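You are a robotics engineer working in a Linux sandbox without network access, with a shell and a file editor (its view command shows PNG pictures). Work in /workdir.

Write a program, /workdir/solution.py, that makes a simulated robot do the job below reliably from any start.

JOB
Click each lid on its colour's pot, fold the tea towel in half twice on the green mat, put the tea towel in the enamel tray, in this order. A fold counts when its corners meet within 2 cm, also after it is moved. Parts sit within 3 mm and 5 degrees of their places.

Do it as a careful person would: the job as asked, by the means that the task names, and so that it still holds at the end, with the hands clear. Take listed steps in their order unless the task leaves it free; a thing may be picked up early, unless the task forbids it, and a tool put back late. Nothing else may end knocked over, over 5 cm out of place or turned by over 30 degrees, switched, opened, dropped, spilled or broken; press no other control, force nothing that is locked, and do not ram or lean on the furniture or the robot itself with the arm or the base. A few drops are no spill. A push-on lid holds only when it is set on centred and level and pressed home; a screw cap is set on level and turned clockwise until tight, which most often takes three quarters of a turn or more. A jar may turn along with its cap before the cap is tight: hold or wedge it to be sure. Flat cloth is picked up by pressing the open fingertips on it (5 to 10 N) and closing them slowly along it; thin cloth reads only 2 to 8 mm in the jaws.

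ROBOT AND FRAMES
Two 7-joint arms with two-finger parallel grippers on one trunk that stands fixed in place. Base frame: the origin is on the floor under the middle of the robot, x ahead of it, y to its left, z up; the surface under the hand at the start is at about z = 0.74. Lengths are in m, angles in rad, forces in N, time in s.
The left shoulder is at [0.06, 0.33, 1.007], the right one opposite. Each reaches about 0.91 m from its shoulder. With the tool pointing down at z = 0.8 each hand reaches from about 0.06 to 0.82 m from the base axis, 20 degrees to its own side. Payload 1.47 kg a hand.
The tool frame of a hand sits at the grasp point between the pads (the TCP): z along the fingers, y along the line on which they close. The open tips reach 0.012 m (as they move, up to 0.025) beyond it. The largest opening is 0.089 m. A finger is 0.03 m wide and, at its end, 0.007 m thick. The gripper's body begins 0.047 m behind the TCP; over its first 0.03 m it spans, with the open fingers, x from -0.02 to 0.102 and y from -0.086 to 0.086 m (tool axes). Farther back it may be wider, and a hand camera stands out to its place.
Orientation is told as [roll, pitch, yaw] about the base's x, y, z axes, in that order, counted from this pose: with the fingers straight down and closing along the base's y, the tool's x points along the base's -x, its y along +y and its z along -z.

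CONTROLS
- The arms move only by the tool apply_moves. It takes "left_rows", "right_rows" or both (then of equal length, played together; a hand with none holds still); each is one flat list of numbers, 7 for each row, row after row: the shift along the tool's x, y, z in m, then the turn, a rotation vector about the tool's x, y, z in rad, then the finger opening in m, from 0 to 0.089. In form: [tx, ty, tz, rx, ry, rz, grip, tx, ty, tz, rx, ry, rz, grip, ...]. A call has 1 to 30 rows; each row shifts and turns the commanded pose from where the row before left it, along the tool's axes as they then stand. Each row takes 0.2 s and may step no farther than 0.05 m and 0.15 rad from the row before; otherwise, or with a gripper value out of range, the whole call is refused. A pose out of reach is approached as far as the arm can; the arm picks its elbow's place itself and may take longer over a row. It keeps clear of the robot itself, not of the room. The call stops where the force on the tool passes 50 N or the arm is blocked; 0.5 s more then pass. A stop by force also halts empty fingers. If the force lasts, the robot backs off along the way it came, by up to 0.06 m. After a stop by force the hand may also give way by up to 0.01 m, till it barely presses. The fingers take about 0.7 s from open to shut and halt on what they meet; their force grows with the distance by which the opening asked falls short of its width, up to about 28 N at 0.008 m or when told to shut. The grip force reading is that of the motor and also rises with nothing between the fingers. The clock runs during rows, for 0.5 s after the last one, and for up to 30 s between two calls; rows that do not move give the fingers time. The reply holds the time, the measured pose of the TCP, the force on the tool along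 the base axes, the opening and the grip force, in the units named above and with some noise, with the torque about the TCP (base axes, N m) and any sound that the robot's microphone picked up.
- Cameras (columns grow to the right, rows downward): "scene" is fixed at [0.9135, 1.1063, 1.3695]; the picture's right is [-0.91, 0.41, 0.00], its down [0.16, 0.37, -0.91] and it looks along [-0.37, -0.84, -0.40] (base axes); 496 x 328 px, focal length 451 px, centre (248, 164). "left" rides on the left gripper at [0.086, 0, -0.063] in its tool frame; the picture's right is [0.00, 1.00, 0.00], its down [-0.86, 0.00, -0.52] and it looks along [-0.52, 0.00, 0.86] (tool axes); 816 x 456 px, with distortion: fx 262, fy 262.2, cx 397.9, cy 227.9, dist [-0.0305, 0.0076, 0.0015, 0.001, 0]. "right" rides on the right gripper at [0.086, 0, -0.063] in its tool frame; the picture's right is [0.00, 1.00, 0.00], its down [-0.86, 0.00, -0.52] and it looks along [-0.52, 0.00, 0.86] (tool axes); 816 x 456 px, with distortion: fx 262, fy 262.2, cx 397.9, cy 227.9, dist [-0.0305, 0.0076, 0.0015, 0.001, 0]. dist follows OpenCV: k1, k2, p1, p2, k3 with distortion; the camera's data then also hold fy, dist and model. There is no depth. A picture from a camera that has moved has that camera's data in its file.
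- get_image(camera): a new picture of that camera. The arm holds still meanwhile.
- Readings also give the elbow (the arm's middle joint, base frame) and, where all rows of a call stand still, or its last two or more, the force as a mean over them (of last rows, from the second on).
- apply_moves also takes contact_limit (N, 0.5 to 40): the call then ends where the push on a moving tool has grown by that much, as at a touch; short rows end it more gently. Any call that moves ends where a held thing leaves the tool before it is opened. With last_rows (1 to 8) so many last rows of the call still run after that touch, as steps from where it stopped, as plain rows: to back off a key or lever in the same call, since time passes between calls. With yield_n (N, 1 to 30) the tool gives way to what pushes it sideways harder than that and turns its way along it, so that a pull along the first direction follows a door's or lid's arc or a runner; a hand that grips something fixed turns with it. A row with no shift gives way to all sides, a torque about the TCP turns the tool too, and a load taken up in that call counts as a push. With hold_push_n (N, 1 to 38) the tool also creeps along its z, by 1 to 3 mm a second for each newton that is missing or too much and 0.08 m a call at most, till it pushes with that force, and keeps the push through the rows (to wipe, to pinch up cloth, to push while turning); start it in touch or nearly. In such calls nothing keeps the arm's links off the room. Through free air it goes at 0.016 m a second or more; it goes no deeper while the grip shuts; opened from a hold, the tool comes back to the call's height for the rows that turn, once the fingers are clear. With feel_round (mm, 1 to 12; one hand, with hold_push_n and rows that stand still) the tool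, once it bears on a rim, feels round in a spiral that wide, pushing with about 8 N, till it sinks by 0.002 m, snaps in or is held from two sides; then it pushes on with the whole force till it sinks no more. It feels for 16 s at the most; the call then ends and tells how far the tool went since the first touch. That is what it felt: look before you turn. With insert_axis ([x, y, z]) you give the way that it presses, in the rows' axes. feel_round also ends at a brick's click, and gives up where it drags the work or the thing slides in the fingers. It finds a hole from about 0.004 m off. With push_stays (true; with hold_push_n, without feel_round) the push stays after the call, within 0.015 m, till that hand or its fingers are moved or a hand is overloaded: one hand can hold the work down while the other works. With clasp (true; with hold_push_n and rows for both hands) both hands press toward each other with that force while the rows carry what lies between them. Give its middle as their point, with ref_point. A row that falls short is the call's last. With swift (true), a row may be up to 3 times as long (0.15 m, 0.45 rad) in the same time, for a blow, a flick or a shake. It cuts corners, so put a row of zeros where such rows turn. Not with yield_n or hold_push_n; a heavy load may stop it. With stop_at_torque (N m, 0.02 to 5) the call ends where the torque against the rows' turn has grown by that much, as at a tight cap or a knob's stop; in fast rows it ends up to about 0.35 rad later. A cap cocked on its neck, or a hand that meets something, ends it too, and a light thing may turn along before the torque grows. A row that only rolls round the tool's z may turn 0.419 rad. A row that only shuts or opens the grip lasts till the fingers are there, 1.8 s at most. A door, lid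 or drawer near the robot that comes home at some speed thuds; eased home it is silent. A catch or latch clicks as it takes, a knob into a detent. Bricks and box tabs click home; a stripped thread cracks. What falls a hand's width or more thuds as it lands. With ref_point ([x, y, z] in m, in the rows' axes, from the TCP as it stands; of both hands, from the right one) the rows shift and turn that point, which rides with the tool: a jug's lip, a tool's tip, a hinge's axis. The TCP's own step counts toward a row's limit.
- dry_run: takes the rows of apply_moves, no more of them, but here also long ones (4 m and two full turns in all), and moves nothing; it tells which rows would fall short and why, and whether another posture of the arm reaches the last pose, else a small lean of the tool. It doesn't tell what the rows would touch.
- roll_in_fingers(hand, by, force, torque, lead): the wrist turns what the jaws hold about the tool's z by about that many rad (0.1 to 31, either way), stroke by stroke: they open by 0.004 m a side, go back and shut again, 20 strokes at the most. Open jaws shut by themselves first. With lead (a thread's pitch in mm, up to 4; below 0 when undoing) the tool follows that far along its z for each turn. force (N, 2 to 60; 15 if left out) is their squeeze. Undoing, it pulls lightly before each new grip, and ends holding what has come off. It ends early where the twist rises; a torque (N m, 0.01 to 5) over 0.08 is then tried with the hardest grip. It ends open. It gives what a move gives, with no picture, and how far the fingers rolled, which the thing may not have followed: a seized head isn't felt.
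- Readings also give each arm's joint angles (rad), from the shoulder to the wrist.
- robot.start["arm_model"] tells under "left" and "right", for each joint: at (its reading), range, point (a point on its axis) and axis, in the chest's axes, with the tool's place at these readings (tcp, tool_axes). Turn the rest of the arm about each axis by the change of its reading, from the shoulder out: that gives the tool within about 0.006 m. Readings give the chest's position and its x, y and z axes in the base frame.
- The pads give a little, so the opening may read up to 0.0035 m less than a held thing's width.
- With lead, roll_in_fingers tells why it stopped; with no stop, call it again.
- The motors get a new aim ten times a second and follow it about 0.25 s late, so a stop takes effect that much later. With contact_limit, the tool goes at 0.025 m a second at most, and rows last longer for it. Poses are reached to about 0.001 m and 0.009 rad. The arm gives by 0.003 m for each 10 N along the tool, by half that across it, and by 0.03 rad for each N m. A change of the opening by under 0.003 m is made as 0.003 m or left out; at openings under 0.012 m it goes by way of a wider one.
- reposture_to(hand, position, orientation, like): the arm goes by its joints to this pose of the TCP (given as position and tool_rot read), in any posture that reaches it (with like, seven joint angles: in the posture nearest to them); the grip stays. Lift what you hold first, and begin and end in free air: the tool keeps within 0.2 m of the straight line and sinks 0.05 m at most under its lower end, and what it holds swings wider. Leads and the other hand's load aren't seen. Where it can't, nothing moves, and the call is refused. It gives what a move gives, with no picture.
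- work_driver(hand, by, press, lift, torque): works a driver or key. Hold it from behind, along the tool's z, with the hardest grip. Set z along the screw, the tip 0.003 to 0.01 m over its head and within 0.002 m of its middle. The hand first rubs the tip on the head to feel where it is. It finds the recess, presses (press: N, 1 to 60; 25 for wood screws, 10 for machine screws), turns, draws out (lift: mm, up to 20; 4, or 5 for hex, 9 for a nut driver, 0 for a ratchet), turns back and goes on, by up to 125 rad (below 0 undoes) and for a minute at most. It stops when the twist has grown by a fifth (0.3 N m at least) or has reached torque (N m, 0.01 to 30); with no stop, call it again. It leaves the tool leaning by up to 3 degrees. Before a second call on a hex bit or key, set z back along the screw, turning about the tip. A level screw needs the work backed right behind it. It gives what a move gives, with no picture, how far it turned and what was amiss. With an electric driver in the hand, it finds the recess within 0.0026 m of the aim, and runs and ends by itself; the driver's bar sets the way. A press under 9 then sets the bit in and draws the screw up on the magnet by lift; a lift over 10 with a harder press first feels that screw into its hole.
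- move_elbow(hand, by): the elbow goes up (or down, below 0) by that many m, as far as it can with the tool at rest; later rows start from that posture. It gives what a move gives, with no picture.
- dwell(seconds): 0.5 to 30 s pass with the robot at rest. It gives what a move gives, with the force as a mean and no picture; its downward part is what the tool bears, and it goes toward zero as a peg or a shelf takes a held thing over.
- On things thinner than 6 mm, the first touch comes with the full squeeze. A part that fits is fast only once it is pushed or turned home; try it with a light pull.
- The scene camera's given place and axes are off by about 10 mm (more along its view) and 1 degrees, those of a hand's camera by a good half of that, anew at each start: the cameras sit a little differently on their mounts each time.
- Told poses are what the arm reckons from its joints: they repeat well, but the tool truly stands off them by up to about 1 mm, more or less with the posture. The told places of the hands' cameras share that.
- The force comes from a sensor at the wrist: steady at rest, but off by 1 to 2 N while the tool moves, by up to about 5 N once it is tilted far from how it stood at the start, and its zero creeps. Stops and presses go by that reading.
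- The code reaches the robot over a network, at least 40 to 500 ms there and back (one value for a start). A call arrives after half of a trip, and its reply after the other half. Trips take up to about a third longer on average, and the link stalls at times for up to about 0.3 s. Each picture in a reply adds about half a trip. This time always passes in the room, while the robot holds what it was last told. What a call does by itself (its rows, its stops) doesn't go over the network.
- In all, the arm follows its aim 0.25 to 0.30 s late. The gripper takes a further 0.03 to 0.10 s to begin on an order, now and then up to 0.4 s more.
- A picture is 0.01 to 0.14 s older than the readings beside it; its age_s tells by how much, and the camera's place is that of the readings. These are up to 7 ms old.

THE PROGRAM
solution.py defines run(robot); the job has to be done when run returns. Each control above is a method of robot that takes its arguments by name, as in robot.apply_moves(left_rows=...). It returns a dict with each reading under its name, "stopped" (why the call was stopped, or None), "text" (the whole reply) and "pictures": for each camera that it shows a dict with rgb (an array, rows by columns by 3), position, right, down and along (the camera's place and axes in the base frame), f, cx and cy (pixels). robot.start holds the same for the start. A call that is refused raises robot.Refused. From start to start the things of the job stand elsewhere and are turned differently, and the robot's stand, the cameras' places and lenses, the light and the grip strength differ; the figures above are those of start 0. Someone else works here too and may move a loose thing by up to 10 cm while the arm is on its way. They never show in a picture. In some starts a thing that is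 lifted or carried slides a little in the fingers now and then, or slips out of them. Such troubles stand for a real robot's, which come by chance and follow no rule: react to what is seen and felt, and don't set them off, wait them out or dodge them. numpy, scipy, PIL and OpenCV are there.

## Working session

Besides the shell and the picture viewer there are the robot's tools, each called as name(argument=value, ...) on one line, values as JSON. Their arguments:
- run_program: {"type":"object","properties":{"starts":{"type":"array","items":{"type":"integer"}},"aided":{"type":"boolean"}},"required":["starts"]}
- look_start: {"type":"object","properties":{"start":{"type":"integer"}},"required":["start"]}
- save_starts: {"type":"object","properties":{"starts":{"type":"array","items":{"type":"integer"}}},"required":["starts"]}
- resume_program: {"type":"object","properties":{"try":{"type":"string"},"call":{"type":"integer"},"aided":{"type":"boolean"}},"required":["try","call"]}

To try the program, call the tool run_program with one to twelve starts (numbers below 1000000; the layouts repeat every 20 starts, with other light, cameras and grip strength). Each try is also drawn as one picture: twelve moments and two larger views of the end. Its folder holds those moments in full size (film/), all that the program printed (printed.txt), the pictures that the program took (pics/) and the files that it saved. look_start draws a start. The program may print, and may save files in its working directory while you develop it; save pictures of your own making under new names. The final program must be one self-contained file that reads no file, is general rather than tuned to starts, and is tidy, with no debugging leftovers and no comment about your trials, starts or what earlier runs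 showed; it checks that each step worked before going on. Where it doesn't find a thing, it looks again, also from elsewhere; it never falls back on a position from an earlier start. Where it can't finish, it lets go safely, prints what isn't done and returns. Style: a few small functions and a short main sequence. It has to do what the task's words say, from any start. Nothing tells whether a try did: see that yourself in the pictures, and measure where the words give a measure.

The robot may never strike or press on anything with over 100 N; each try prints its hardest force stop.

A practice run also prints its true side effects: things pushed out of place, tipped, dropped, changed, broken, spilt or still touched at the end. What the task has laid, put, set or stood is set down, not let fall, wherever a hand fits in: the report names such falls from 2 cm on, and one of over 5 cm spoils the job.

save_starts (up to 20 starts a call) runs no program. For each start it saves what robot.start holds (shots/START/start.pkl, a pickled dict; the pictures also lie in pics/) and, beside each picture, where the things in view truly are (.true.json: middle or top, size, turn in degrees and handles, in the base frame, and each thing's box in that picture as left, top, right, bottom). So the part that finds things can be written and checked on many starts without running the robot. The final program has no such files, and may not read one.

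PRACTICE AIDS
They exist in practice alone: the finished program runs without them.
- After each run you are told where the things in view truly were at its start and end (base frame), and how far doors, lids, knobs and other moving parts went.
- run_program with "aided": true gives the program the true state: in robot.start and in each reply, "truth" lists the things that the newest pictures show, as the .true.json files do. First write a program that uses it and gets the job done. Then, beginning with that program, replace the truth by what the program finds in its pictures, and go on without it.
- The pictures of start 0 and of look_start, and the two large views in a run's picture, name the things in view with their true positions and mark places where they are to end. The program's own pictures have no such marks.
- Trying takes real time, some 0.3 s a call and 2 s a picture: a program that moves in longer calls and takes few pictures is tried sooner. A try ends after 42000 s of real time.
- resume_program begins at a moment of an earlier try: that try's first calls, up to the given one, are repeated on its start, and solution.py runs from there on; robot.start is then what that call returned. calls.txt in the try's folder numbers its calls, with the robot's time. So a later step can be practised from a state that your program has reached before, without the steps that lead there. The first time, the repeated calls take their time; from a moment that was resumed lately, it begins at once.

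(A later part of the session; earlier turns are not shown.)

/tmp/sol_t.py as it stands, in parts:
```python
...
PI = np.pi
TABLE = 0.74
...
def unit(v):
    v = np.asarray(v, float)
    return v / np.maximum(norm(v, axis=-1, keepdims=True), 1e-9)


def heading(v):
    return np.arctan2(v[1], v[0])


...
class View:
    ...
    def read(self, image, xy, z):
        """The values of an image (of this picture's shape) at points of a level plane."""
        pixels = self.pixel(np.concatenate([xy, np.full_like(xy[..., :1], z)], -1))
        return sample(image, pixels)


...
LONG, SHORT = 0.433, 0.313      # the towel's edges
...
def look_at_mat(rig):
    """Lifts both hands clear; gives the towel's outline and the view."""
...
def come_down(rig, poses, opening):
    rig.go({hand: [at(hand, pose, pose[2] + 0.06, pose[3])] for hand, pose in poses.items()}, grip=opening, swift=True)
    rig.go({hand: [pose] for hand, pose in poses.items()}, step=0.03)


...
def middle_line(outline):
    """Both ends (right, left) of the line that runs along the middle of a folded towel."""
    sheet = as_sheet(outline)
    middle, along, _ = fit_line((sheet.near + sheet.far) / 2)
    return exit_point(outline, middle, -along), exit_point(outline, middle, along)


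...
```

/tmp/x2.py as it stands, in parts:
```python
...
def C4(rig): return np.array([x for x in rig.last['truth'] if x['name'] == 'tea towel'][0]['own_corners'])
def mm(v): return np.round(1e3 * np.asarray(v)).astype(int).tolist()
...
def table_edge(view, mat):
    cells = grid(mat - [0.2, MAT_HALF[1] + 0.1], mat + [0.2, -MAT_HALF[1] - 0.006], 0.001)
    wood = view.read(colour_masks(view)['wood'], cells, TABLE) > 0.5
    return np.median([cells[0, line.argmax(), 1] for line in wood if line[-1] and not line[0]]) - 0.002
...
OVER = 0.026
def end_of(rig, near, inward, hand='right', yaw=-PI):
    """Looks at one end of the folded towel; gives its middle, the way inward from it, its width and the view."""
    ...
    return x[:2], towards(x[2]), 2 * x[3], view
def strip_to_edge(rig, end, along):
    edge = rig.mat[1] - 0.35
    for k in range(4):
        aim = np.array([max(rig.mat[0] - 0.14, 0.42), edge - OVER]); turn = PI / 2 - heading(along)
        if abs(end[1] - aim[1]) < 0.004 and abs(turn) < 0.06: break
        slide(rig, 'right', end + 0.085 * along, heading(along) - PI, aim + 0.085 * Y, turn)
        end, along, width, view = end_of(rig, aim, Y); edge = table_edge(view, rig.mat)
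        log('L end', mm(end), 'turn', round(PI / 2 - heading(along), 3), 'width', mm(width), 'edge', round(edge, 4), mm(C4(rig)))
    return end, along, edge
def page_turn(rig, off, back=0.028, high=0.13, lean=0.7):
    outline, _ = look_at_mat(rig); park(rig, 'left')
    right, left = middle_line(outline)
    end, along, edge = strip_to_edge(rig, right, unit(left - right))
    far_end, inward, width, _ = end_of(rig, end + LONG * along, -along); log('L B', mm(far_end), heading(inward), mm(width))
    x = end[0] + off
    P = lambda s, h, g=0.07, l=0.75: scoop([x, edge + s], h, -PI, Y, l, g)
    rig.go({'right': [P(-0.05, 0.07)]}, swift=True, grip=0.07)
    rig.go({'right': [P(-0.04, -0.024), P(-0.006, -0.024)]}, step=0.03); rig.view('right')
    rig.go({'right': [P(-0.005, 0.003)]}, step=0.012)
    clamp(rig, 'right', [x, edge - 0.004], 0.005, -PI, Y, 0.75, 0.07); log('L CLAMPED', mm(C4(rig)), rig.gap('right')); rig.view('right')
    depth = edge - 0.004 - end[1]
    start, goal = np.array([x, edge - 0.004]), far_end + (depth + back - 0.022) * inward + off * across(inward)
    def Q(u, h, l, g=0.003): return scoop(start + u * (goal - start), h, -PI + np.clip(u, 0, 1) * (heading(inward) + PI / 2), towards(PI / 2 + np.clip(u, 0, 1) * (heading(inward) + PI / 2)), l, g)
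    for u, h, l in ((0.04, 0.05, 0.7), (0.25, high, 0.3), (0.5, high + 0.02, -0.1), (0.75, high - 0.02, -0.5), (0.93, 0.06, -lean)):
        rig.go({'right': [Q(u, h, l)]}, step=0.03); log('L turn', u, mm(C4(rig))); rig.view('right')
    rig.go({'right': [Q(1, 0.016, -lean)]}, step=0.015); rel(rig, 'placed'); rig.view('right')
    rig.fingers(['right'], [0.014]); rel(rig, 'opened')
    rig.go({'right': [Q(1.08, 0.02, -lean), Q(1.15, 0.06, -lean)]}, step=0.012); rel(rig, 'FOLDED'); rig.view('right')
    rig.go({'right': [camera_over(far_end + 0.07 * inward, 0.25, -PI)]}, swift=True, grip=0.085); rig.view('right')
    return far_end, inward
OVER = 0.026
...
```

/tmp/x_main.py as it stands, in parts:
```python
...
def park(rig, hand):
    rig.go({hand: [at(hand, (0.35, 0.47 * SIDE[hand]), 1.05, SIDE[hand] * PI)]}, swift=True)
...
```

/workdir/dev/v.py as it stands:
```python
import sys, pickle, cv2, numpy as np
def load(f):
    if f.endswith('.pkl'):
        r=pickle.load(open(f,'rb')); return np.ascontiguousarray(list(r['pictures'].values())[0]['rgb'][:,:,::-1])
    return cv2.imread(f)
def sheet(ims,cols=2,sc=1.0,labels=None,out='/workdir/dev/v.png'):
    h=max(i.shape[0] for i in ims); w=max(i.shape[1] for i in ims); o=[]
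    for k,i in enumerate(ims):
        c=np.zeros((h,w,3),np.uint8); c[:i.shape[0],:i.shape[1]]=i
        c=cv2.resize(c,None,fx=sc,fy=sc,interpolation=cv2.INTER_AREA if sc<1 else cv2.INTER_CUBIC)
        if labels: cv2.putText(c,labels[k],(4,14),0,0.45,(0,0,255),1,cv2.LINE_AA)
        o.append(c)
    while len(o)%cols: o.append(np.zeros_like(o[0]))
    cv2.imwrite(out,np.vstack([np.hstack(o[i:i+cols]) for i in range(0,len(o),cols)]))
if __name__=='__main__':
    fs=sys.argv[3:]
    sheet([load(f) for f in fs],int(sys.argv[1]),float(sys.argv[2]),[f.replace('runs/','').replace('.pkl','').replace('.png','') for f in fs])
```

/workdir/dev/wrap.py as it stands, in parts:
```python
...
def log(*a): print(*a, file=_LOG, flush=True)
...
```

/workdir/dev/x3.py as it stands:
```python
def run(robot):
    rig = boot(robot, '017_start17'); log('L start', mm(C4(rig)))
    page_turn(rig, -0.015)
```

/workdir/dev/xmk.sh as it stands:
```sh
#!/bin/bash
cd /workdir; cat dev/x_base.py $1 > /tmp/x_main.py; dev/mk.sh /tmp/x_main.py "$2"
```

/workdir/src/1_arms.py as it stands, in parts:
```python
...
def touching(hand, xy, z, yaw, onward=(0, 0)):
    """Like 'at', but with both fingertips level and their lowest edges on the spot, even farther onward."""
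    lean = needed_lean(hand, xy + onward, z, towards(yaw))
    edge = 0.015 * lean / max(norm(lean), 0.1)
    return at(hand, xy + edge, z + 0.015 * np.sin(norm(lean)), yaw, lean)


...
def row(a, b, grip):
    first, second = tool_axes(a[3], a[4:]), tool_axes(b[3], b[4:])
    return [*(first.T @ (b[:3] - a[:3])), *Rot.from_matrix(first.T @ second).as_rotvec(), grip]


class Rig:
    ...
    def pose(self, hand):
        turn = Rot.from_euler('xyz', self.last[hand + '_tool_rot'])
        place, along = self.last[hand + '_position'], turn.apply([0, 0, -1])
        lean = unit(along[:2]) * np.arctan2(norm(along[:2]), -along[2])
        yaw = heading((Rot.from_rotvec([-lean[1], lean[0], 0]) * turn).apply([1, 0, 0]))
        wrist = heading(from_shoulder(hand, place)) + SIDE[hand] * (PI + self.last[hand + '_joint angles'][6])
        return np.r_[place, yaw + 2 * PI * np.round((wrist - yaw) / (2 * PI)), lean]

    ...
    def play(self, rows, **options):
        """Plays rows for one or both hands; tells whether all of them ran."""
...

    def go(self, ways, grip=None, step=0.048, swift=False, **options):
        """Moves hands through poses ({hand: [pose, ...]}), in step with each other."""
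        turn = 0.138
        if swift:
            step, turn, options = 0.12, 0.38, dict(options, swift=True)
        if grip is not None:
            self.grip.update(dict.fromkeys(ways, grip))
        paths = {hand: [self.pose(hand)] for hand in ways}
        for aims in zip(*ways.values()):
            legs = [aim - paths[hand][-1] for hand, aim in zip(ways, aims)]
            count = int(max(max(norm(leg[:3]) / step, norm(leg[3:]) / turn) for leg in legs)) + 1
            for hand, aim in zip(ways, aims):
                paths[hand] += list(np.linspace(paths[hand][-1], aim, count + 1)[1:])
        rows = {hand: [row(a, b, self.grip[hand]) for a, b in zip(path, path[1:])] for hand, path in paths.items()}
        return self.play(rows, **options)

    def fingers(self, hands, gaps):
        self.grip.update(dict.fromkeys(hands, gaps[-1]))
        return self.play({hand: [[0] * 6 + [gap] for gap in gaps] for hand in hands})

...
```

```bash
cd /workdir; cut -c1-200 runs/069_start17/log.txt | grep -v shot; python3 dev/v.py 4 0.6 runs/069_start17/shot0*.pkl
```

```text
L start [[374, 21, 743], [376, -415, 741], [382, -421, 741], [379, 17, 741]]
  #1 t=177.4 real 1 l [0.3485, 0.2833, 1.0202] [0.0, -0.01, -3.14] F[0.0, -0.2, -0.1] gap 0.0888 0.0 r [0.4006, -0.2159, 1.1519] [0.0, 0.35, 3.14] F[-0.2, -0.2, -0.6] gap 0.0888 0.0   D[6, 8, 436, 438
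  #3 t=179.5 real 1 l [0.3515, 0.47, 1.0503] [0.0, 0.0, 3.14] F[0.2, -0.5, 0.2] gap 0.0888 0.1   D[6, 8, 436, 438, 442, 432] Z[3, 1, 1, 1]
  #4 t=182.3 real 2 r [0.452, -0.3292, 0.8312] [0.0, 0.0, -1.57] F[0.1, -0.1, -0.1] gap 0.0848 0.1   D[6, 8, 436, 438, 442, 432] Z[3, 1, 1, 1]
  #5 t=183.9 real 1 r [0.4507, -0.3294, 0.7703] [-0.0, -0.0, -1.56] F[-0.1, 0.0, -0.2] gap 0.0848 0.0   D[6, 8, 436, 438, 442, 432] Z[3, 1, 1, 1]
  #6 t=189.4 real 12 r [0.4198, -0.5083, 0.7557] [-0.0, 0.0, -1.57] F[0.4, 1.7, 4.5] gap 0.0856 1.5 {'hold_push_n': 4}  D[6, 8, 436, 438, 442, 432] Z[3, 1, 1, 1]
  #7 t=192.4 real 4 r [0.3602, -0.572, 0.9002] [0.0, 0.35, -3.14] F[-0.4, 0.1, -0.5] gap 0.0848 0.1   D[6, 7, 436, 437, 441, 432] Z[3, 1, 1, 1]
L end [430, -562] turn -0.002 width 157 edge -0.5727 [[348, -123, 743], [352, -559, 741], [358, -564, 741], [352, -127, 741]]
  #9 t=195.1 real 2 r [0.4302, -0.4773, 0.8292] [-0.0, 0.0, -1.56] F[-0.1, 0.0, 0.0] gap 0.0848 0.0   D[6, 7, 436, 437, 441, 432] Z[3, 1, 1, 1]
  #10 t=196.5 real 1 r [0.4299, -0.477, 0.77] [0.0, -0.0, -1.57] F[0.0, 0.0, 0.0] gap 0.0848 0.1   D[6, 7, 436, 437, 441, 432] Z[3, 1, 1, 1]
  #11 t=199.1 real 4 r [0.4198, -0.5135, 0.7567] [0.0, -0.0, -1.57] F[0.1, 0.1, 0.7] gap 0.0852 0.5 {'hold_push_n': 4}  D[6, 7, 437, 438, 442, 432] Z[3, 1, 1, 1]
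  #12 t=201.2 real 3 r [0.3594, -0.5786, 0.9016] [-0.0, 0.35, 3.13] F[-0.4, -0.3, -0.3] gap 0.0848 0.0   D[6, 8, 436, 438, 442, 431] Z[3, 1, 1, 1]
L end [430, -566] turn -0.018 width 157 edge -0.5727 [[346, -127, 743], [351, -563, 741], [357, -569, 741], [351, -131, 741]]
  #14 t=204.1 real 2 r [0.4296, -0.4799, 0.8297] [-0.0, -0.0, -1.54] F[-0.2, 0.0, 0.3] gap 0.0848 0.1   D[6, 8, 436, 438, 442, 431] Z[3, 1, 1, 1]
  #15 t=205.6 real 1 r [0.4276, -0.4809, 0.7691] [0.0, 0.0, -1.56] F[0.1, -0.3, 0.0] gap 0.0848 0.0   D[6, 8, 436, 438, 442, 431] Z[3, 1, 1, 1]
  #16 t=208.2 real 4 r [0.4191, -0.5139, 0.7565] [0.0, 0.0, -1.58] F[0.4, 0.5, 1.8] gap 0.0852 0.7 {'hold_push_n': 4}  D[5, 8, 436, 439, 442, 432] Z[3, 1, 1, 1]
  #17 t=210.5 real 4 r [0.3605, -0.5787, 0.9014] [0.0, 0.35, -3.14] F[-0.2, -0.4, -0.6] gap 0.0848 0.1   D[6, 8, 435, 437, 441, 430] Z[3, 1, 1, 1]
L end [428, -569] turn -0.004 width 158 edge -0.5727 [[346, -130, 743], [350, -565, 741], [356, -571, 741], [350, -134, 741]]
  #19 t=213.4 real 2 r [0.4274, -0.4839, 0.8295] [-0.01, -0.0, -1.56] F[0.5, -0.3, -0.2] gap 0.0848 0.1   D[6, 8, 435, 437, 441, 430] Z[3, 1, 1, 1]
  #20 t=214.8 real 1 r [0.428, -0.4828, 0.7706] [0.0, 0.0, -1.57] F[0.4, 0.4, -0.2] gap 0.0848 0.0   D[6, 8, 435, 437, 441, 430] Z[3, 1, 1, 1]
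  #21 t=217.4 real 4 r [0.4199, -0.5133, 0.7565] [0.0, 0.0, -1.58] F[-0.2, 0.3, 1.0] gap 0.0852 0.0 {'hold_push_n': 4}  D[6, 7, 436, 438, 442, 431] Z[3, 1, 1, 1]
  #22 t=219.5 real 4 r [0.3603, -0.5787, 0.9009] [0.0, 0.36, -3.14] F[-0.3, 0.0, -0.6] gap 0.0848 0.1   D[6, 7, 436, 437, 441, 431] Z[3, 1, 1, 1]
L end [427, -570] turn -0.006 width 157 edge -0.5727 [[345, -131, 743], [350, -567, 741], [356, -572, 741], [350, -135, 741]]
  #24 t=222.4 real 2 r [0.3629, -0.1574, 0.9024] [-0.0, 0.35, -3.14] F[-0.1, -0.4, -0.7] gap 0.0848 0.1   D[6, 7, 436, 437, 441, 431] Z[3, 1, 1, 1]
L B [423, -131] -1.5735228625138533 158
  #26 t=225.8 real 2 r [0.4161, -0.6074, 0.8474] [-0.75, -0.0, -3.14] F[-0.5, -0.9, 0.6] gap 0.0701 0.0   D[6, 7, 436, 437, 441, 431] Z[3, 1, 1, 1]
  #27 t=228.8 real 2 r [0.4118, -0.567, 0.7519] [-0.76, 0.0, -3.14] F[-0.4, -0.4, 0.5] gap 0.0701 0.0   D[6, 7, 436, 437, 441, 431] Z[3, 1, 1, 1]
  #29 t=231.0 real 1 r [0.4121, -0.5635, 0.7799] [-0.75, -0.0, 3.14] F[-0.3, -0.7, 0.4] gap 0.0701 0.1   D[6, 7, 436, 437, 441, 431] Z[3, 1, 1, 1]
  #30 t=233.8 real 6 r [0.4129, -0.5915, 0.7642] [-0.75, -0.0, -3.14] F[-0.4, -0.4, 0.6] gap 0.0000 21.8   D[6, 7, 436, 437, 441, 431] Z[3, 1, 1, 1]
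L CLAMPED [[345, -131, 743], [350, -567, 741], [356, -572, 741], [350, -135, 741]] 0.0
  #32 t=236.0 real 2 r [0.4113, -0.5727, 0.8098] [-0.7, 0.0, -3.14] F[-0.4, -0.6, 0.7] gap 0.0000 21.9   D[6, 7, 436, 437, 441, 431] Z[3, 1, 1, 1]
L turn 0.04 [[345, -131, 743], [350, -567, 741], [356, -572, 741], [350, -135, 741]]
  #34 t=238.6 real 2 r [0.4111, -0.4709, 0.8917] [-0.3, 0.0, 3.14] F[-0.4, -0.1, -0.1] gap 0.0000 22.1   D[6, 7, 436, 437, 441, 431] Z[3, 1, 1, 1]
L turn 0.25 [[345, -131, 743], [350, -567, 741], [356, -572, 741], [350, -135, 741]]
  #36 t=241.5 real 2 r [0.4104, -0.3502, 0.9147] [0.1, 0.0, 3.14] F[0.3, -0.2, -0.4] gap 0.0000 22.4   D[6, 7, 436, 437, 441, 431] Z[3, 1, 1, 1]
L turn 0.5 [[345, -131, 743], [350, -567, 741], [356, -572, 741], [350, -135, 741]]
  #38 t=244.2 real 2 r [0.4088, -0.2292, 0.8709] [0.5, -0.01, -3.14] F[1.2, 0.1, -1.0] gap 0.0000 22.5   D[6, 7, 436, 437, 441, 431] Z[3, 1, 1, 1]
L turn 0.75 [[345, -131, 743], [350, -567, 741], [356, -572, 741], [350, -135, 741]]
  #40 t=246.9 real 2 r [0.4081, -0.1461, 0.8178] [0.7, 0.0, 3.14] F[1.4, 0.0, -1.3] gap 0.0000 22.0   D[6, 7, 436, 437, 441, 431] Z[3, 1, 1, 1]
L turn 0.93 [[345, -131, 743], [350, -567, 741], [356, -572, 741], [350, -135, 741]]
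  #42 t=249.3 real 1 r [0.4075, -0.1142, 0.7731] [0.7, 0.0, 3.14] F[1.7, -0.2, -1.3] gap 0.0000 22.2   D[6, 7, 436, 437, 441, 431] Z[3, 1, 1, 1]
L placed x [-5, 0, 6, 0] y [220, -216, -221, 216] z [3, 1, 1, 1] max 441 at [350, -351] gaps [0.0888, 0.0]
  #44 t=251.3 real 1 r [0.4073, -0.1144, 0.7733] [0.7, 0.0, 3.14] F[1.7, -0.3, -1.3] gap 0.0139 0.0   D[6, 7, 436, 437, 441, 431] Z[3, 1, 1, 1]
L opened x [-5, 0, 6, 0] y [220, -216, -221, 216] z [3, 1, 1, 1] max 441 at [350, -351] gaps [0.0888, 0.0139]
  #45 t=253.9 real 2 r [0.4068, -0.0474, 0.8176] [0.7, 0.0, 3.14] F[1.6, -0.1, -1.4] gap 0.0139 0.0   D[6, 7, 436, 437, 441, 431] Z[3, 1, 1, 1]
L FOLDED x [-5, 0, 6, 0] y [220, -216, -221, 216] z [3, 1, 1, 1] max 441 at [350, -351] gaps [0.0888, 0.0139]
  #47 t=256.8 real 2 r [0.3639, -0.2018, 0.9015] [0.0, 0.35, -3.14] F[-0.1, 0.1, -1.0] gap 0.0848 0.0   D[6, 7, 436, 437, 441, 431] Z[3, 1, 1, 1]
```

View /workdir/dev/v.png

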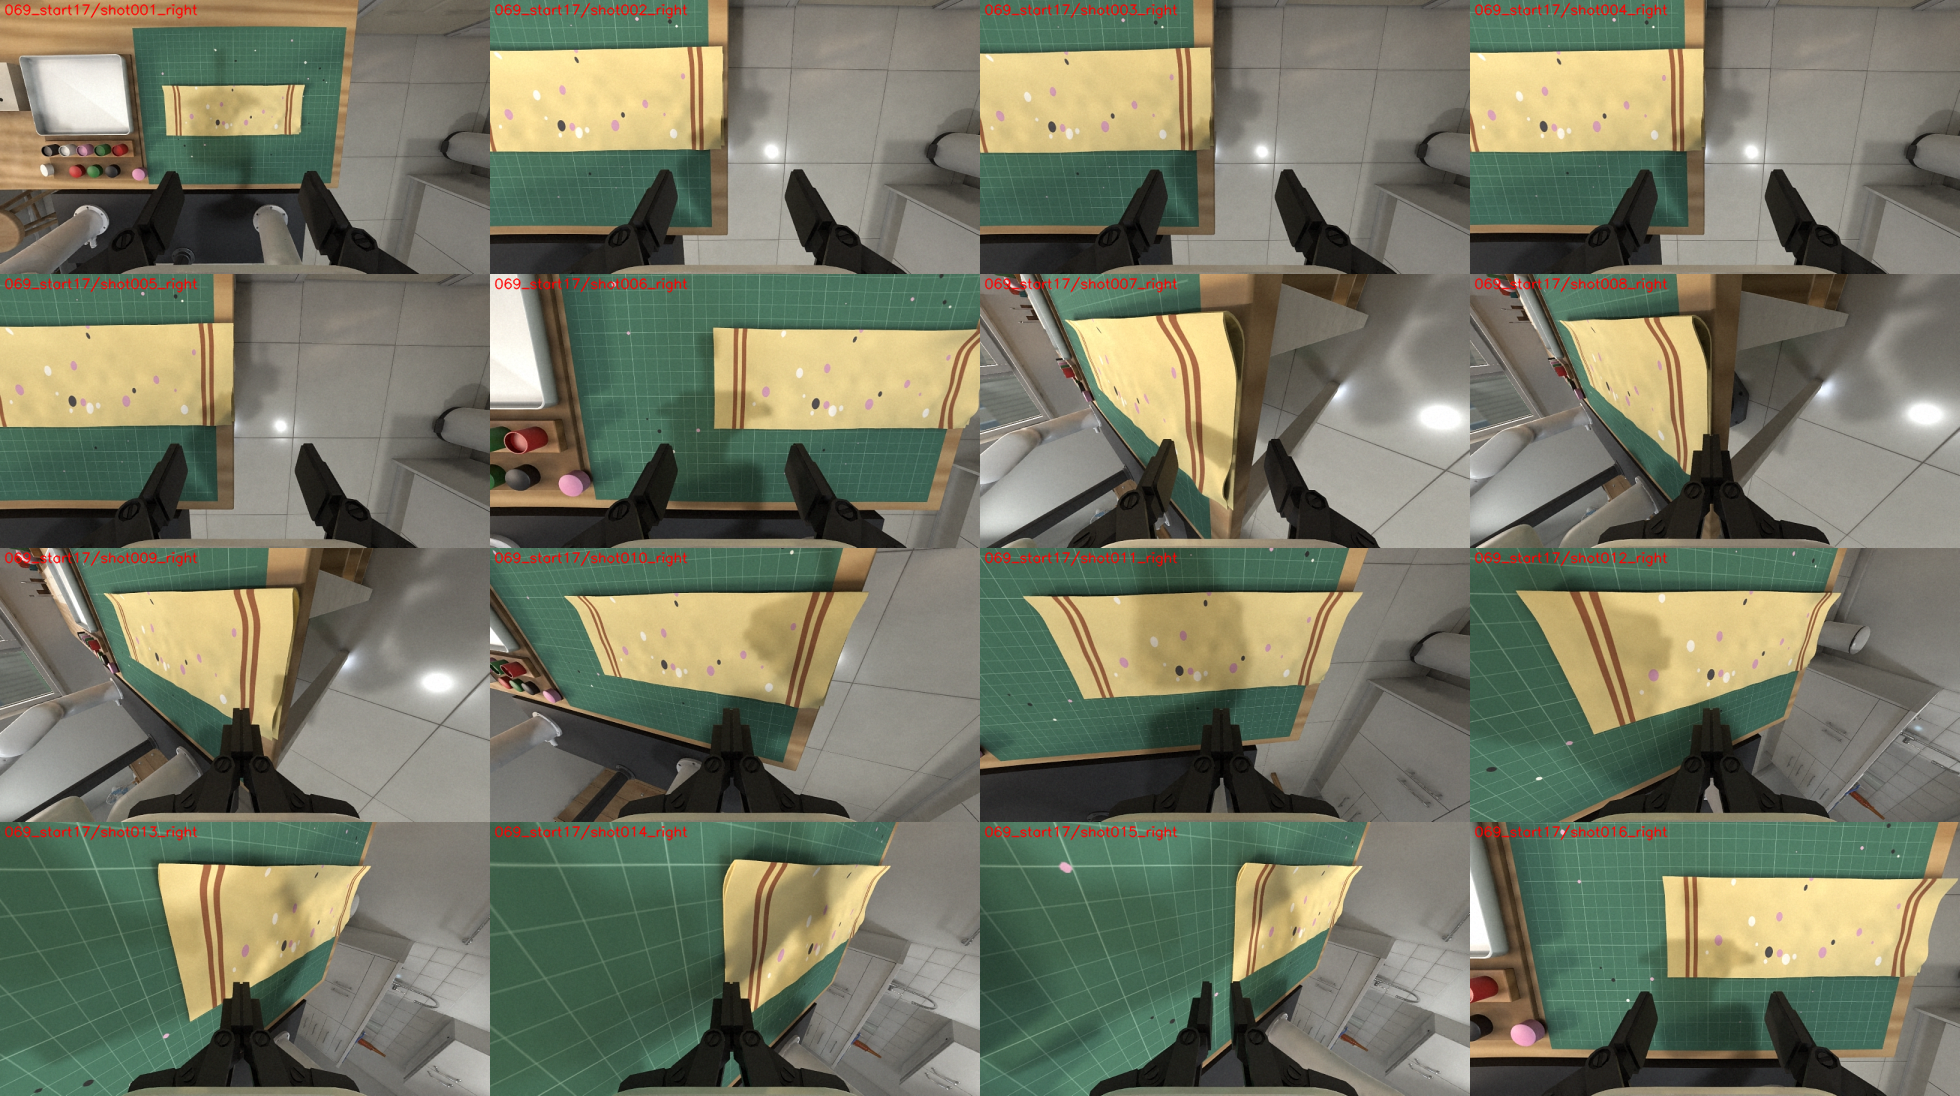

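```bash
cd /workdir; cat >> dev/x3_base.py <<'E'
def slide(rig, hand, start, yaw, end, turn, floor=TABLE):
    first, last = [touching(hand, xy, floor + 0.022, a) for xy, a in ((start, yaw), (end, yaw + turn))]
    come_down(rig, {hand: first}, 0.085)
    path = np.linspace(first, last, int(max(norm(end - start) / 0.01, abs(turn) / 0.05, 3)) + 2)
    rig.play({hand: [[0.0002 * (-1) ** k, 0, 0, 0, 0, 0, 0.085] for k in range(6)]}, hold_push_n=5)
    rig.play({hand: [row(a, b, 0.085) for a, b in zip(path, path[1:])]}, hold_push_n=5)
E
sed -i "s/    depth = edge - 0.004 - end\[1\]/    if not rig.holds('right'): raise Unfinished('no grip')\n    depth = edge - 0.004 - end[1]/" dev/x3_base.py
cat dev/e_base.py dev/x3_base.py dev/x3.py > /tmp/x2.py; dev/xmk.sh /tmp/x2.py ""
```

```text
(no output)
```

resume_program(try="069_start17", call=71, aided=true)

```text
start 17: the program ran to its end; ended at 236 s after 35 calls; force stops 0; side effects: none; picture: runs/070_start17/film.png
truly, at the start (base frame, m): pot lid middle [0.257, 0.208, 0.757], turned -90.0 degrees; pot lid middle [0.261, 0.44, 0.754], turned -105.0 degrees; pot lid middle [0.247, 0.117, 0.757], turned 129.0 degrees; pot lid middle [0.257, 0.27, 0.757], turned -90.0 degrees; pot lid middle [0.257, 0.332, 0.757], turned -90.0 degrees; tea towel middle [0.331, -0.399, 0.759], its own corners [[0.323, -0.362, 0.741], [0.451, -0.472, 0.743], [0.372, -0.424, 0.793], [0.21, -0.346, 0.741]], 25% lying open; green mat top [0.45, -0.22, 0.74], turned 90.0 degrees; enamel tray top [0.5, 0.27, 0.753], turned -90.0 degrees; drying rack middle [0.53, 0.615, 0.754], turned -90.0 degrees; enamel tray middle [0.5, 0.27, 0.761], turned -90.0 degrees
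truly, at the end (base frame, m): pot lid middle [0.257, 0.208, 0.757], turned -90.0 degrees; pot lid middle [0.261, 0.44, 0.754], turned -105.0 degrees; pot lid middle [0.247, 0.117, 0.757], turned 129.0 degrees; pot lid middle [0.257, 0.27, 0.757], turned -90.0 degrees; pot lid middle [0.257, 0.332, 0.757], turned -90.0 degrees; tea towel middle [0.418, -0.447, 0.728], its own corners [[0.34, -0.24, 0.743], [0.345, -0.572, 0.641], [0.347, -0.567, 0.637], [0.345, -0.243, 0.741]], 39% lying open; green mat top [0.45, -0.22, 0.74], turned 90.0 degrees; enamel tray top [0.5, 0.27, 0.753], turned -90.0 degrees; finger paint set middle [0.335, 0.27, 0.769], turned -90.0 degrees; finger paint board middle [0.425, 0.27, 0.744], turned -90.0 degrees; drying rack middle [0.53, 0.615, 0.754], turned -90.0 degrees; enamel tray middle [0.5, 0.27, 0.761], turned -90.0 degrees
```

```bash
cd /workdir; cut -c1-200 runs/070_start17/log.txt | grep -v shot; python3 dev/v.py 4 0.6 runs/070_start17/shot0*.pkl
```

```text
L start [[374, 21, 743], [376, -415, 741], [382, -421, 741], [379, 17, 741]]
  #1 t=176.6 real 1 l [0.3485, 0.2829, 1.0201] [0.0, -0.01, 3.14] F[-0.1, -0.7, 0.0] gap 0.0888 0.0 r [0.4006, -0.2176, 1.1507] [0.0, 0.35, -3.14] F[-1.0, 0.0, -1.3] gap 0.0888 0.0   D[6, 8, 436, 438,
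  #3 t=179.5 real 1 l [0.3505, 0.4691, 1.0505] [-0.0, 0.0, -3.14] F[0.1, -0.1, -0.1] gap 0.0888 0.1   D[6, 8, 436, 438, 442, 432] Z[3, 1, 1, 1]
  #4 t=182.3 real 2 r [0.4514, -0.3273, 0.823] [0.0, 0.0, -1.57] F[0.0, -0.2, 0.0] gap 0.0848 0.0   D[6, 8, 436, 438, 442, 432] Z[3, 1, 1, 1]
  #5 t=183.9 real 2 r [0.4523, -0.3296, 0.7615] [0.0, -0.0, -1.56] F[0.1, -0.4, -0.4] gap 0.0848 0.1   D[6, 8, 436, 438, 442, 432] Z[3, 1, 1, 1]
  #6 t=186.2 real 6 r [0.4529, -0.3295, 0.7557] [0.0, -0.0, -1.56] F[-0.1, 0.1, 4.9] gap 0.0856 2.8 {'hold_push_n': 5}  D[6, 8, 436, 438, 442, 432] Z[3, 1, 1, 1]
  #7 t=190.9 real 26 r [0.4224, -0.5074, 0.7551] [0.0, -0.01, -1.56] F[-0.1, 2.2, 6.3] gap 0.0859 2.3 {'hold_push_n': 5}  D[6, 10, 433, 431, 434, 430] Z[3, -7, -16, 1]
  #8 t=192.4 real 5 r [0.4079, -0.5226, 0.8346] [0.06, 0.03, -1.9] F[-0.2, -0.2, -0.2] gap 0.0848 0.1  stopped in row 3 (right hand): the held thing left the tool; the commanded pose is now the measur
L end [424, -590] turn 0.02 width 157 edge -0.5887 [[345, -157, 743], [347, -590, 734], [352, -591, 725], [350, -160, 741]]
  #10 t=194.4 real 1 r [0.4249, -0.5046, 0.8215] [-0.0, -0.0, -1.59] F[-0.3, -0.6, -0.5] gap 0.0848 0.1   D[6, 10, 433, 431, 434, 430] Z[3, -6, -15, 1]
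  #11 t=195.9 real 2 r [0.4262, -0.5046, 0.7625] [0.0, -0.0, -1.59] F[-0.3, 0.0, -0.1] gap 0.0848 0.1   D[6, 10, 433, 431, 434, 430] Z[3, -6, -15, 1]
  #12 t=198.1 real 6 r [0.4272, -0.5045, 0.7553] [0.0, -0.0, -1.59] F[-1.4, 1.1, 5.7] gap 0.0859 2.5 {'hold_push_n': 5}  D[6, 11, 433, 431, 434, 430] Z[3, -6, -16, 1]
  #13 t=199.8 real 6 r [0.4223, -0.5294, 0.7553] [0.0, -0.0, -1.58] F[0.3, 2.0, 5.6] gap 0.0859 2.1 {'hold_push_n': 5}  D[6, 10, 403, 394, 399, 398] Z[3, -38, -46, 1]
  #14 t=201.3 real 4 r [0.4053, -0.5461, 0.8381] [0.08, 0.04, -1.98] F[-0.2, -0.2, 0.1] gap 0.0848 0.2  stopped in row 3 (right hand): the held thing left the tool; the commanded pose is now the measu
L end [422, -571] turn -0.006 width 157 edge -0.5787 [[339, -182, 743], [345, -583, 701], [349, -576, 694], [344, -186, 741]]
  #16 t=203.5 real 2 r [0.4213, -0.4852, 0.8214] [-0.0, -0.0, -1.57] F[-0.1, 0.0, -0.3] gap 0.0848 0.0   D[6, 10, 403, 392, 397, 399] Z[3, -39, -46, 1]
  #17 t=204.9 real 2 r [0.4219, -0.4859, 0.7631] [0.0, 0.01, -1.57] F[0.2, 0.0, 0.3] gap 0.0848 0.0   D[6, 10, 403, 392, 397, 399] Z[3, -39, -46, 1]
  #18 t=207.2 real 4 r [0.422, -0.4856, 0.7555] [-0.0, 0.0, -1.57] F[-1.4, 0.6, 6.0] gap 0.0859 2.6 {'hold_push_n': 5}  D[6, 10, 402, 392, 396, 399] Z[3, -39, -46, 1]
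  #19 t=209.0 real 6 r [0.4217, -0.5196, 0.7553] [0.0, 0.0, -1.57] F[0.0, 1.8, 5.8] gap 0.0856 3.2 {'hold_push_n': 5}  D[6, 6, 367, 360, 364, 363] Z[3, -74, -78, 1]
  #20 t=211.1 real 8 r [0.3578, -0.5849, 0.8984] [-0.0, 0.35, 3.13] F[-0.2, -0.5, -0.7] gap 0.0848 0.1   D[6, 6, 364, 357, 361, 360] Z[3, -74, -78, 1]
L end [422, -582] turn -0.013 width 157 edge -0.5797 [[338, -217, 743], [345, -573, 666], [348, -569, 662], [343, -220, 741]]
  #22 t=214.0 real 2 r [0.4211, -0.497, 0.8223] [0.0, -0.0, -1.55] F[0.1, -0.1, -0.1] gap 0.0848 0.0   D[6, 6, 364, 357, 361, 360] Z[3, -74, -78, 1]
  #23 t=215.6 real 1 r [0.4199, -0.4967, 0.7617] [-0.0, -0.0, -1.56] F[0.0, -0.1, -0.2] gap 0.0848 0.1   D[6, 6, 364, 357, 361, 360] Z[3, -74, -78, 1]
  #24 t=217.7 real 6 r [0.421, -0.4966, 0.7555] [-0.0, -0.0, -1.56] F[-1.3, 0.5, 6.1] gap 0.0859 2.6 {'hold_push_n': 5}  D[6, 6, 364, 357, 361, 360] Z[3, -74, -78, 1]
  #25 t=219.5 real 7 r [0.4205, -0.5201, 0.7555] [-0.0, -0.0, -1.57] F[0.2, 1.3, 4.6] gap 0.0856 1.5 {'hold_push_n': 5}  D[6, 6, 343, 336, 340, 340] Z[3, -97, -101, 1]
  #26 t=220.9 real 5 r [0.4066, -0.5336, 0.8344] [0.07, 0.02, -1.9] F[-0.4, -0.3, -0.2] gap 0.0848 0.0  stopped in row 3 (right hand): the held thing left the tool; the commanded pose is now the measu
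L end [422, -572] turn -0.008 width 157 edge -0.5767 [[340, -240, 743], [345, -572, 641], [347, -567, 637], [345, -243, 741]]
  #28 t=223.9 real 2 r [0.3592, -0.159, 0.9008] [0.0, 0.35, -3.14] F[-0.3, -0.1, -0.4] gap 0.0848 0.0   D[6, 6, 346, 339, 342, 342] Z[3, -99, -103, 1]
L B [418, -239] -1.5738058336517877 156
  #30 t=227.3 real 2 r [0.4096, -0.6109, 0.8459] [-0.75, -0.0, -3.14] F[-0.7, -0.7, 0.8] gap 0.0701 0.0   D[6, 6, 346, 339, 342, 342] Z[3, -99, -103, 1]
  #31 t=230.2 real 5 r [0.4064, -0.5711, 0.7521] [-0.75, -0.0, 3.14] F[-0.4, -0.5, 0.4] gap 0.0701 0.0   D[6, 7, 347, 339, 342, 343] Z[3, -99, -103, 1]
  #33 t=232.4 real 5 r [0.4061, -0.5679, 0.7798] [-0.75, -0.0, -3.14] F[-0.6, -0.4, 0.5] gap 0.0701 0.0   D[6, 6, 346, 339, 342, 342] Z[3, -99, -103, 1]
  #34 t=235.3 real 2 r [0.4071, -0.5956, 0.7643] [-0.75, 0.0, -3.14] F[-0.4, -0.5, 0.5] gap 0.0000 22.2   D[6, 6, 347, 340, 343, 343] Z[3, -99, -103, 1]
L CLAMPED [[340, -240, 743], [345, -572, 641], [347, -567, 637], [345, -243, 741]] 0.0
UNFINISHED no grip
```

View /workdir/dev/v.png

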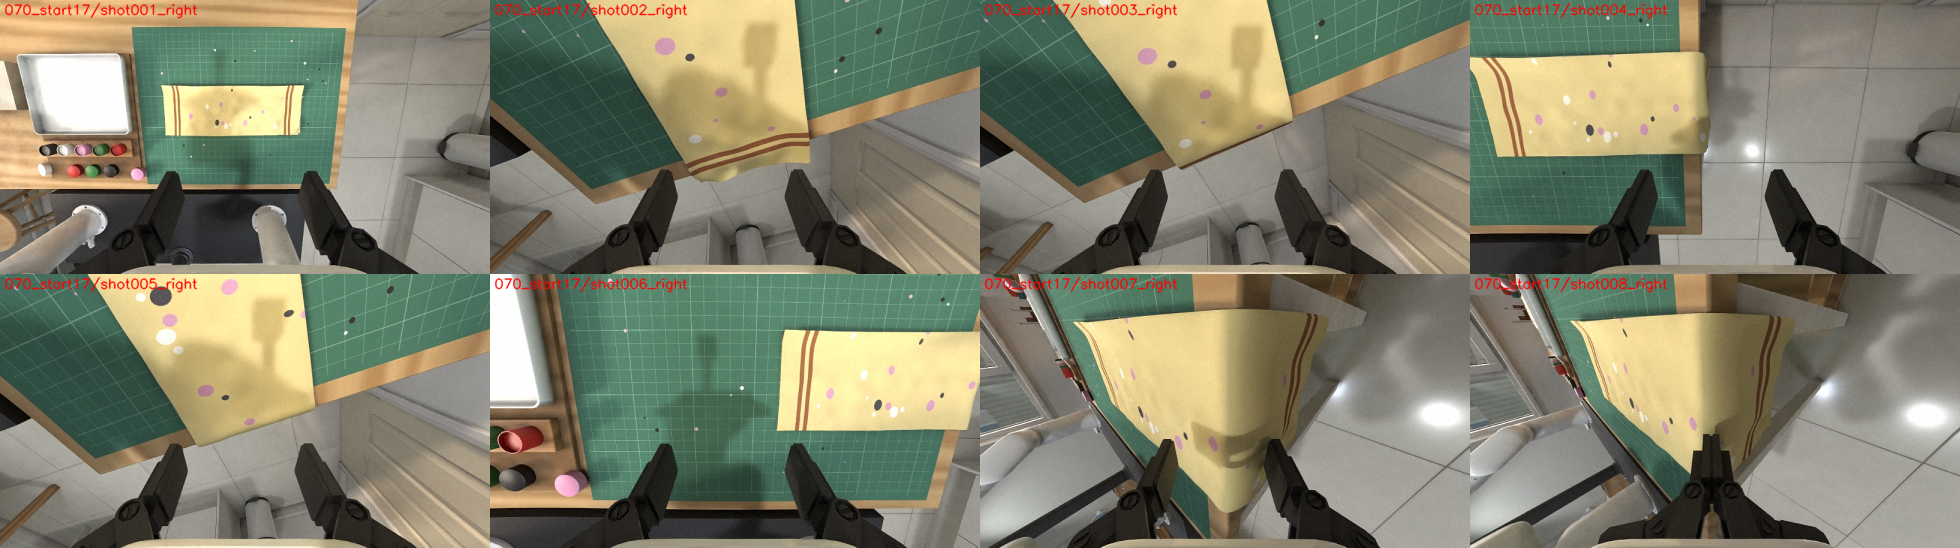

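```bash
cd /workdir; grep -m1 "left the tool" runs/070_start17/log.txt | cut -c100-500; python3 - <<'E'
s=open('src/1_arms.py').read()
old=s[s.index("    def go(self"):s.index("    def fingers(")]
new='''    def go(self, ways, grip=None, step=0.048, swift=False, **options):
        """Moves hands through poses ({hand: [pose, ...]}), in step with each other."""
        stride, turn = (0.12, 0.38) if swift else (step, 0.138)
        if grip is not None:
            self.grip.update(dict.fromkeys(ways, grip))
        paths = {hand: [self.pose(hand)] for hand in ways}
        for aims in zip(*ways.values()):
            legs = [aim - paths[hand][-1] for hand, aim in zip(ways, aims)]
            count = int(max(max(norm(leg[:3]) / stride, norm(leg[3:]) / turn) for leg in legs)) + 1
            for hand, aim in zip(ways, aims):
                paths[hand] += list(np.linspace(paths[hand][-1], aim, count + 1)[1:])
        rows = {hand: [row(a, b, self.grip[hand]) for a, b in zip(path, path[1:])] for hand, path in paths.items()}
        done = self.play(rows, **options, **({'swift': True} if swift else {}))
        if 'left the tool' in (self.last['stopped'] or '') and swift:     # open fingers came off what they pressed
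            passed = np.argmin(sum(norm(np.array(paths[hand]) - self.pose(hand), axis=1) for hand in ways))
            return self.go({hand: path[passed + 1:] or path[-1:] for hand, path in paths.items()}, swift=True)
        return done

'''
open('src/1_arms.py','w').write(s.replace(old,new))
s=open('dev/x3_base.py').read()
old=s[s.index("def strip_to_edge"):s.index("    x = end[0] + off")]
new='''def page_turn(rig, off, back=0.028, high=0.13, lean=0.7):
    outline, view = look_at_mat(rig); park(rig, 'left'); edge = table_edge(view, rig.mat) + 0.002; log('L edge', edge)
    end, left = middle_line(outline); along = unit(left - end)
    aim = np.array([max(rig.mat[0] - 0.14, 0.42), edge - OVER])
    for k in range(3):
        slide(rig, 'right', end + 0.085 * along, heading(along) - PI, aim + 0.085 * Y, PI / 2 - heading(along))
        far_end, inward, width, _ = end_of(rig, aim + LONG * Y, -Y); log('L B', mm(far_end), heading(inward), mm(width), mm(C4(rig)))
        end, along = far_end + LONG * inward, -inward
        if abs(end[1] - aim[1]) < 0.005 and abs(along[0]) < 0.06: break
'''
open('dev/x3_base.py','w').write(s.replace(old,new))
E
cat dev/e_base.py dev/x3_base.py dev/x3.py > /tmp/x2.py; dev/xmk.sh /tmp/x2.py ""
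```

```text
.1  stopped in row 3 (right hand): the held thing left the tool; the commanded pose is now the measured one D[6, 10, 433, 431, 434, 430] Z[3, -6, -15, 1]
```

resume_program(try="070_start17", call=71, aided=true)

```text
start 17: the program ran to its end; ended at 228 s after 32 calls; force stops 0; side effects: none; picture: runs/071_start17/film.png
truly, at the start (base frame, m): pot lid middle [0.257, 0.208, 0.757], turned -90.0 degrees; pot lid middle [0.261, 0.44, 0.754], turned -105.0 degrees; pot lid middle [0.247, 0.117, 0.757], turned 129.0 degrees; pot lid middle [0.257, 0.27, 0.757], turned -90.0 degrees; pot lid middle [0.257, 0.332, 0.757], turned -90.0 degrees; tea towel middle [0.331, -0.399, 0.759], its own corners [[0.323, -0.362, 0.741], [0.451, -0.472, 0.743], [0.372, -0.424, 0.793], [0.21, -0.346, 0.741]], 25% lying open; green mat top [0.45, -0.22, 0.74], turned 90.0 degrees; enamel tray top [0.5, 0.27, 0.753], turned -90.0 degrees; drying rack middle [0.53, 0.615, 0.754], turned -90.0 degrees; enamel tray middle [0.5, 0.27, 0.761], turned -90.0 degrees
truly, at the end (base frame, m): pot lid middle [0.257, 0.208, 0.757], turned -90.0 degrees; pot lid middle [0.261, 0.44, 0.754], turned -105.0 degrees; pot lid middle [0.247, 0.117, 0.757], turned 129.0 degrees; pot lid middle [0.257, 0.27, 0.757], turned -90.0 degrees; pot lid middle [0.257, 0.332, 0.757], turned -90.0 degrees; tea towel middle [0.425, -0.256, 0.744], its own corners [[0.347, -0.152, 0.743], [0.355, -0.147, 0.753], [0.361, -0.145, 0.757], [0.35, -0.156, 0.741]], 27% lying open; green mat top [0.45, -0.22, 0.74], turned 90.0 degrees; enamel tray top [0.5, 0.27, 0.753], turned -90.0 degrees; finger paint set middle [0.335, 0.27, 0.769], turned -90.0 degrees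; finger paint board middle [0.425, 0.27, 0.744], turned -90.0 degrees; drying rack middle [0.53, 0.615, 0.754], turned -90.0 degrees; enamel tray middle [0.5, 0.27, 0.761], turned -90.0 degrees
```

```bash
cd /workdir; cut -c1-200 runs/071_start17/log.txt | grep -v shot; python3 dev/v.py 4 0.6 runs/071_start17/shot0*.pkl
```

```text
L start [[374, 21, 743], [376, -415, 741], [382, -421, 741], [379, 17, 741]]
  #1 t=177.6 real 1 l [0.3485, 0.2834, 1.0201] [0.0, -0.01, 3.14] F[0.0, -0.2, -0.1] gap 0.0888 0.0 r [0.4004, -0.2153, 1.1522] [0.0, 0.35, -3.14] F[-0.5, -0.1, -0.6] gap 0.0888 0.0   D[6, 8, 436, 438
  #3 t=180.6 real 1 l [0.3498, 0.4681, 1.0507] [-0.0, 0.0, -3.14] F[0.3, 0.1, -0.2] gap 0.0888 0.1   D[6, 8, 436, 438, 442, 432] Z[3, 1, 1, 1]
L edge -0.5627
  #4 t=183.4 real 2 r [0.4525, -0.3297, 0.823] [0.01, 0.0, -1.57] F[0.1, -0.1, -0.2] gap 0.0848 0.1   D[6, 8, 436, 438, 442, 432] Z[3, 1, 1, 1]
  #5 t=185.0 real 1 r [0.4508, -0.329, 0.7619] [-0.0, -0.0, -1.56] F[-0.4, 0.2, -0.5] gap 0.0848 0.0   D[6, 8, 436, 438, 442, 432] Z[3, 1, 1, 1]
  #6 t=187.1 real 4 r [0.4516, -0.3292, 0.7553] [-0.0, -0.0, -1.56] F[-1.6, -0.3, 5.9] gap 0.0859 2.4 {'hold_push_n': 5}  D[6, 8, 436, 438, 442, 432] Z[3, 1, 1, 1]
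  #7 t=191.7 real 15 r [0.4215, -0.5039, 0.7555] [0.0, -0.0, -1.57] F[0.6, 1.8, 4.7] gap 0.0856 1.8 {'hold_push_n': 5}  D[5, 11, 434, 433, 436, 431] Z[3, -2, -11, 1]
  #8 t=194.0 real 5 r [0.3601, -0.1751, 0.8981] [0.0, 0.34, 3.14] F[-0.3, -0.4, -0.7] gap 0.0848 0.1   D[5, 10, 435, 434, 437, 432] Z[3, -1, -10, 1]
L B [423, -153] -1.5884357351391816 158 [[346, -153, 743], [347, -588, 739], [352, -590, 730], [350, -156, 741]]
  #10 t=196.6 real 2 r [0.3987, -0.6007, 0.8444] [-0.76, 0.0, -3.14] F[-0.8, -0.6, -0.3] gap 0.0701 0.0   D[5, 10, 435, 434, 437, 432] Z[3, -1, -10, 1]
  #11 t=198.8 real 2 r [0.4028, -0.5557, 0.7537] [-0.74, 0.0, 3.14] F[-2.0, -3.2, -0.1] gap 0.0703 2.0   D[5, 10, 434, 432, 435, 431] Z[3, -1, -10, 1]
  #13 t=201.0 real 6 r [0.4006, -0.5551, 0.7792] [-0.74, 0.0, 3.14] F[-0.9, -4.2, -1.7] gap 0.0708 2.4   D[5, 6, 432, 433, 436, 429] Z[3, 17, 18, 1]
  #14 t=204.6 real 12 r [0.4003, -0.5784, 0.7636] [-0.76, 0.0, -3.13] F[-0.7, -2.0, 4.5] gap 0.0032 4.8   D[5, 5, 435, 435, 438, 432] Z[3, 11, 13, 1]
L CLAMPED [[346, -153, 743], [350, -588, 751], [354, -591, 753], [350, -156, 741]] 0.0032
  #16 t=206.9 real 7 r [0.4013, -0.5654, 0.8092] [-0.7, 0.0, 3.14] F[-0.5, -0.4, 0.6] gap 0.0032 4.7   D[5, 7, 425, 427, 430, 422] Z[3, 57, 59, 1]
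L turn 0.04 [[346, -153, 743], [351, -575, 797], [356, -580, 799], [350, -156, 741]]
  #18 t=209.6 real 8 r [0.4017, -0.4749, 0.8935] [-0.3, 0.0, 3.14] F[-0.4, -0.2, 0.4] gap 0.0032 4.7   D[5, 8, 369, 371, 373, 367] Z[3, 147, 150, 1]
L turn 0.25 [[346, -153, 743], [354, -493, 887], [361, -496, 890], [350, -156, 741]]
  #20 t=212.0 real 6 r [0.4043, -0.3694, 0.9139] [0.1, -0.0, 3.13] F[-0.1, -0.3, -0.6] gap 0.0032 4.6   D[5, 9, 280, 286, 287, 279] Z[3, 173, 178, 1]
L turn 0.5 [[346, -153, 743], [351, -376, 913], [357, -381, 918], [350, -156, 741]]
  #22 t=214.6 real 8 r [0.4074, -0.2616, 0.871] [0.5, -0.0, 3.13] F[1.1, -0.1, -0.9] gap 0.0032 4.2   D[6, 15, 162, 175, 177, 161] Z[3, 127, 138, 1]
L turn 0.75 [[346, -152, 743], [354, -257, 867], [359, -266, 878], [350, -156, 741]]
  #24 t=217.1 real 7 r [0.4077, -0.1908, 0.8164] [0.7, -0.0, 3.12] F[1.3, -0.2, -1.6] gap 0.0032 4.5   D[6, 10, 80, 89, 89, 80] Z[3, 74, 83, 1]
L turn 0.93 [[346, -152, 743], [353, -189, 814], [358, -191, 823], [350, -156, 741]]
  #26 t=219.6 real 7 r [0.4075, -0.1609, 0.7742] [0.7, 0.01, 3.13] F[1.4, -0.1, -1.3] gap 0.0032 4.2   D[5, 10, 32, 42, 42, 33] Z[3, 34, 42, 1]
L placed x [-5, 1, 7, -2] y [6, -2, -5, 2] z [3, 34, 42, 1] max 43 at [352, -158] gaps [0.0888, 0.0032]
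  #28 t=221.6 real 5 r [0.4073, -0.1614, 0.7743] [0.7, 0.01, 3.13] F[1.4, -0.1, -1.4] gap 0.0139 0.2   D[5, 11, 25, 36, 35, 26] Z[3, 27, 36, 1]
L opened x [-6, 1, 8, -3] y [2, 0, -1, -2] z [3, 27, 36, 1] max 37 at [353, -154] gaps [0.0888, 0.0139]
  #29 t=224.2 real 4 r [0.4097, -0.1039, 0.8173] [0.7, -0.0, 3.12] F[1.2, -0.1, -1.3] gap 0.0139 0.0   D[5, 7, 13, 22, 21, 15] Z[3, 13, 17, 1]
L FOLDED x [-6, 2, 8, -3] y [-2, 3, 5, -6] z [3, 13, 17, 1] max 22 at [353, -150] gaps [0.0888, 0.0139]
  #31 t=226.9 real 1 r [0.3627, -0.2234, 0.9011] [-0.0, 0.35, 3.14] F[-0.3, -0.1, -0.5] gap 0.0848 0.1   D[5, 7, 13, 22, 21, 15] Z[3, 13, 17, 1]
```

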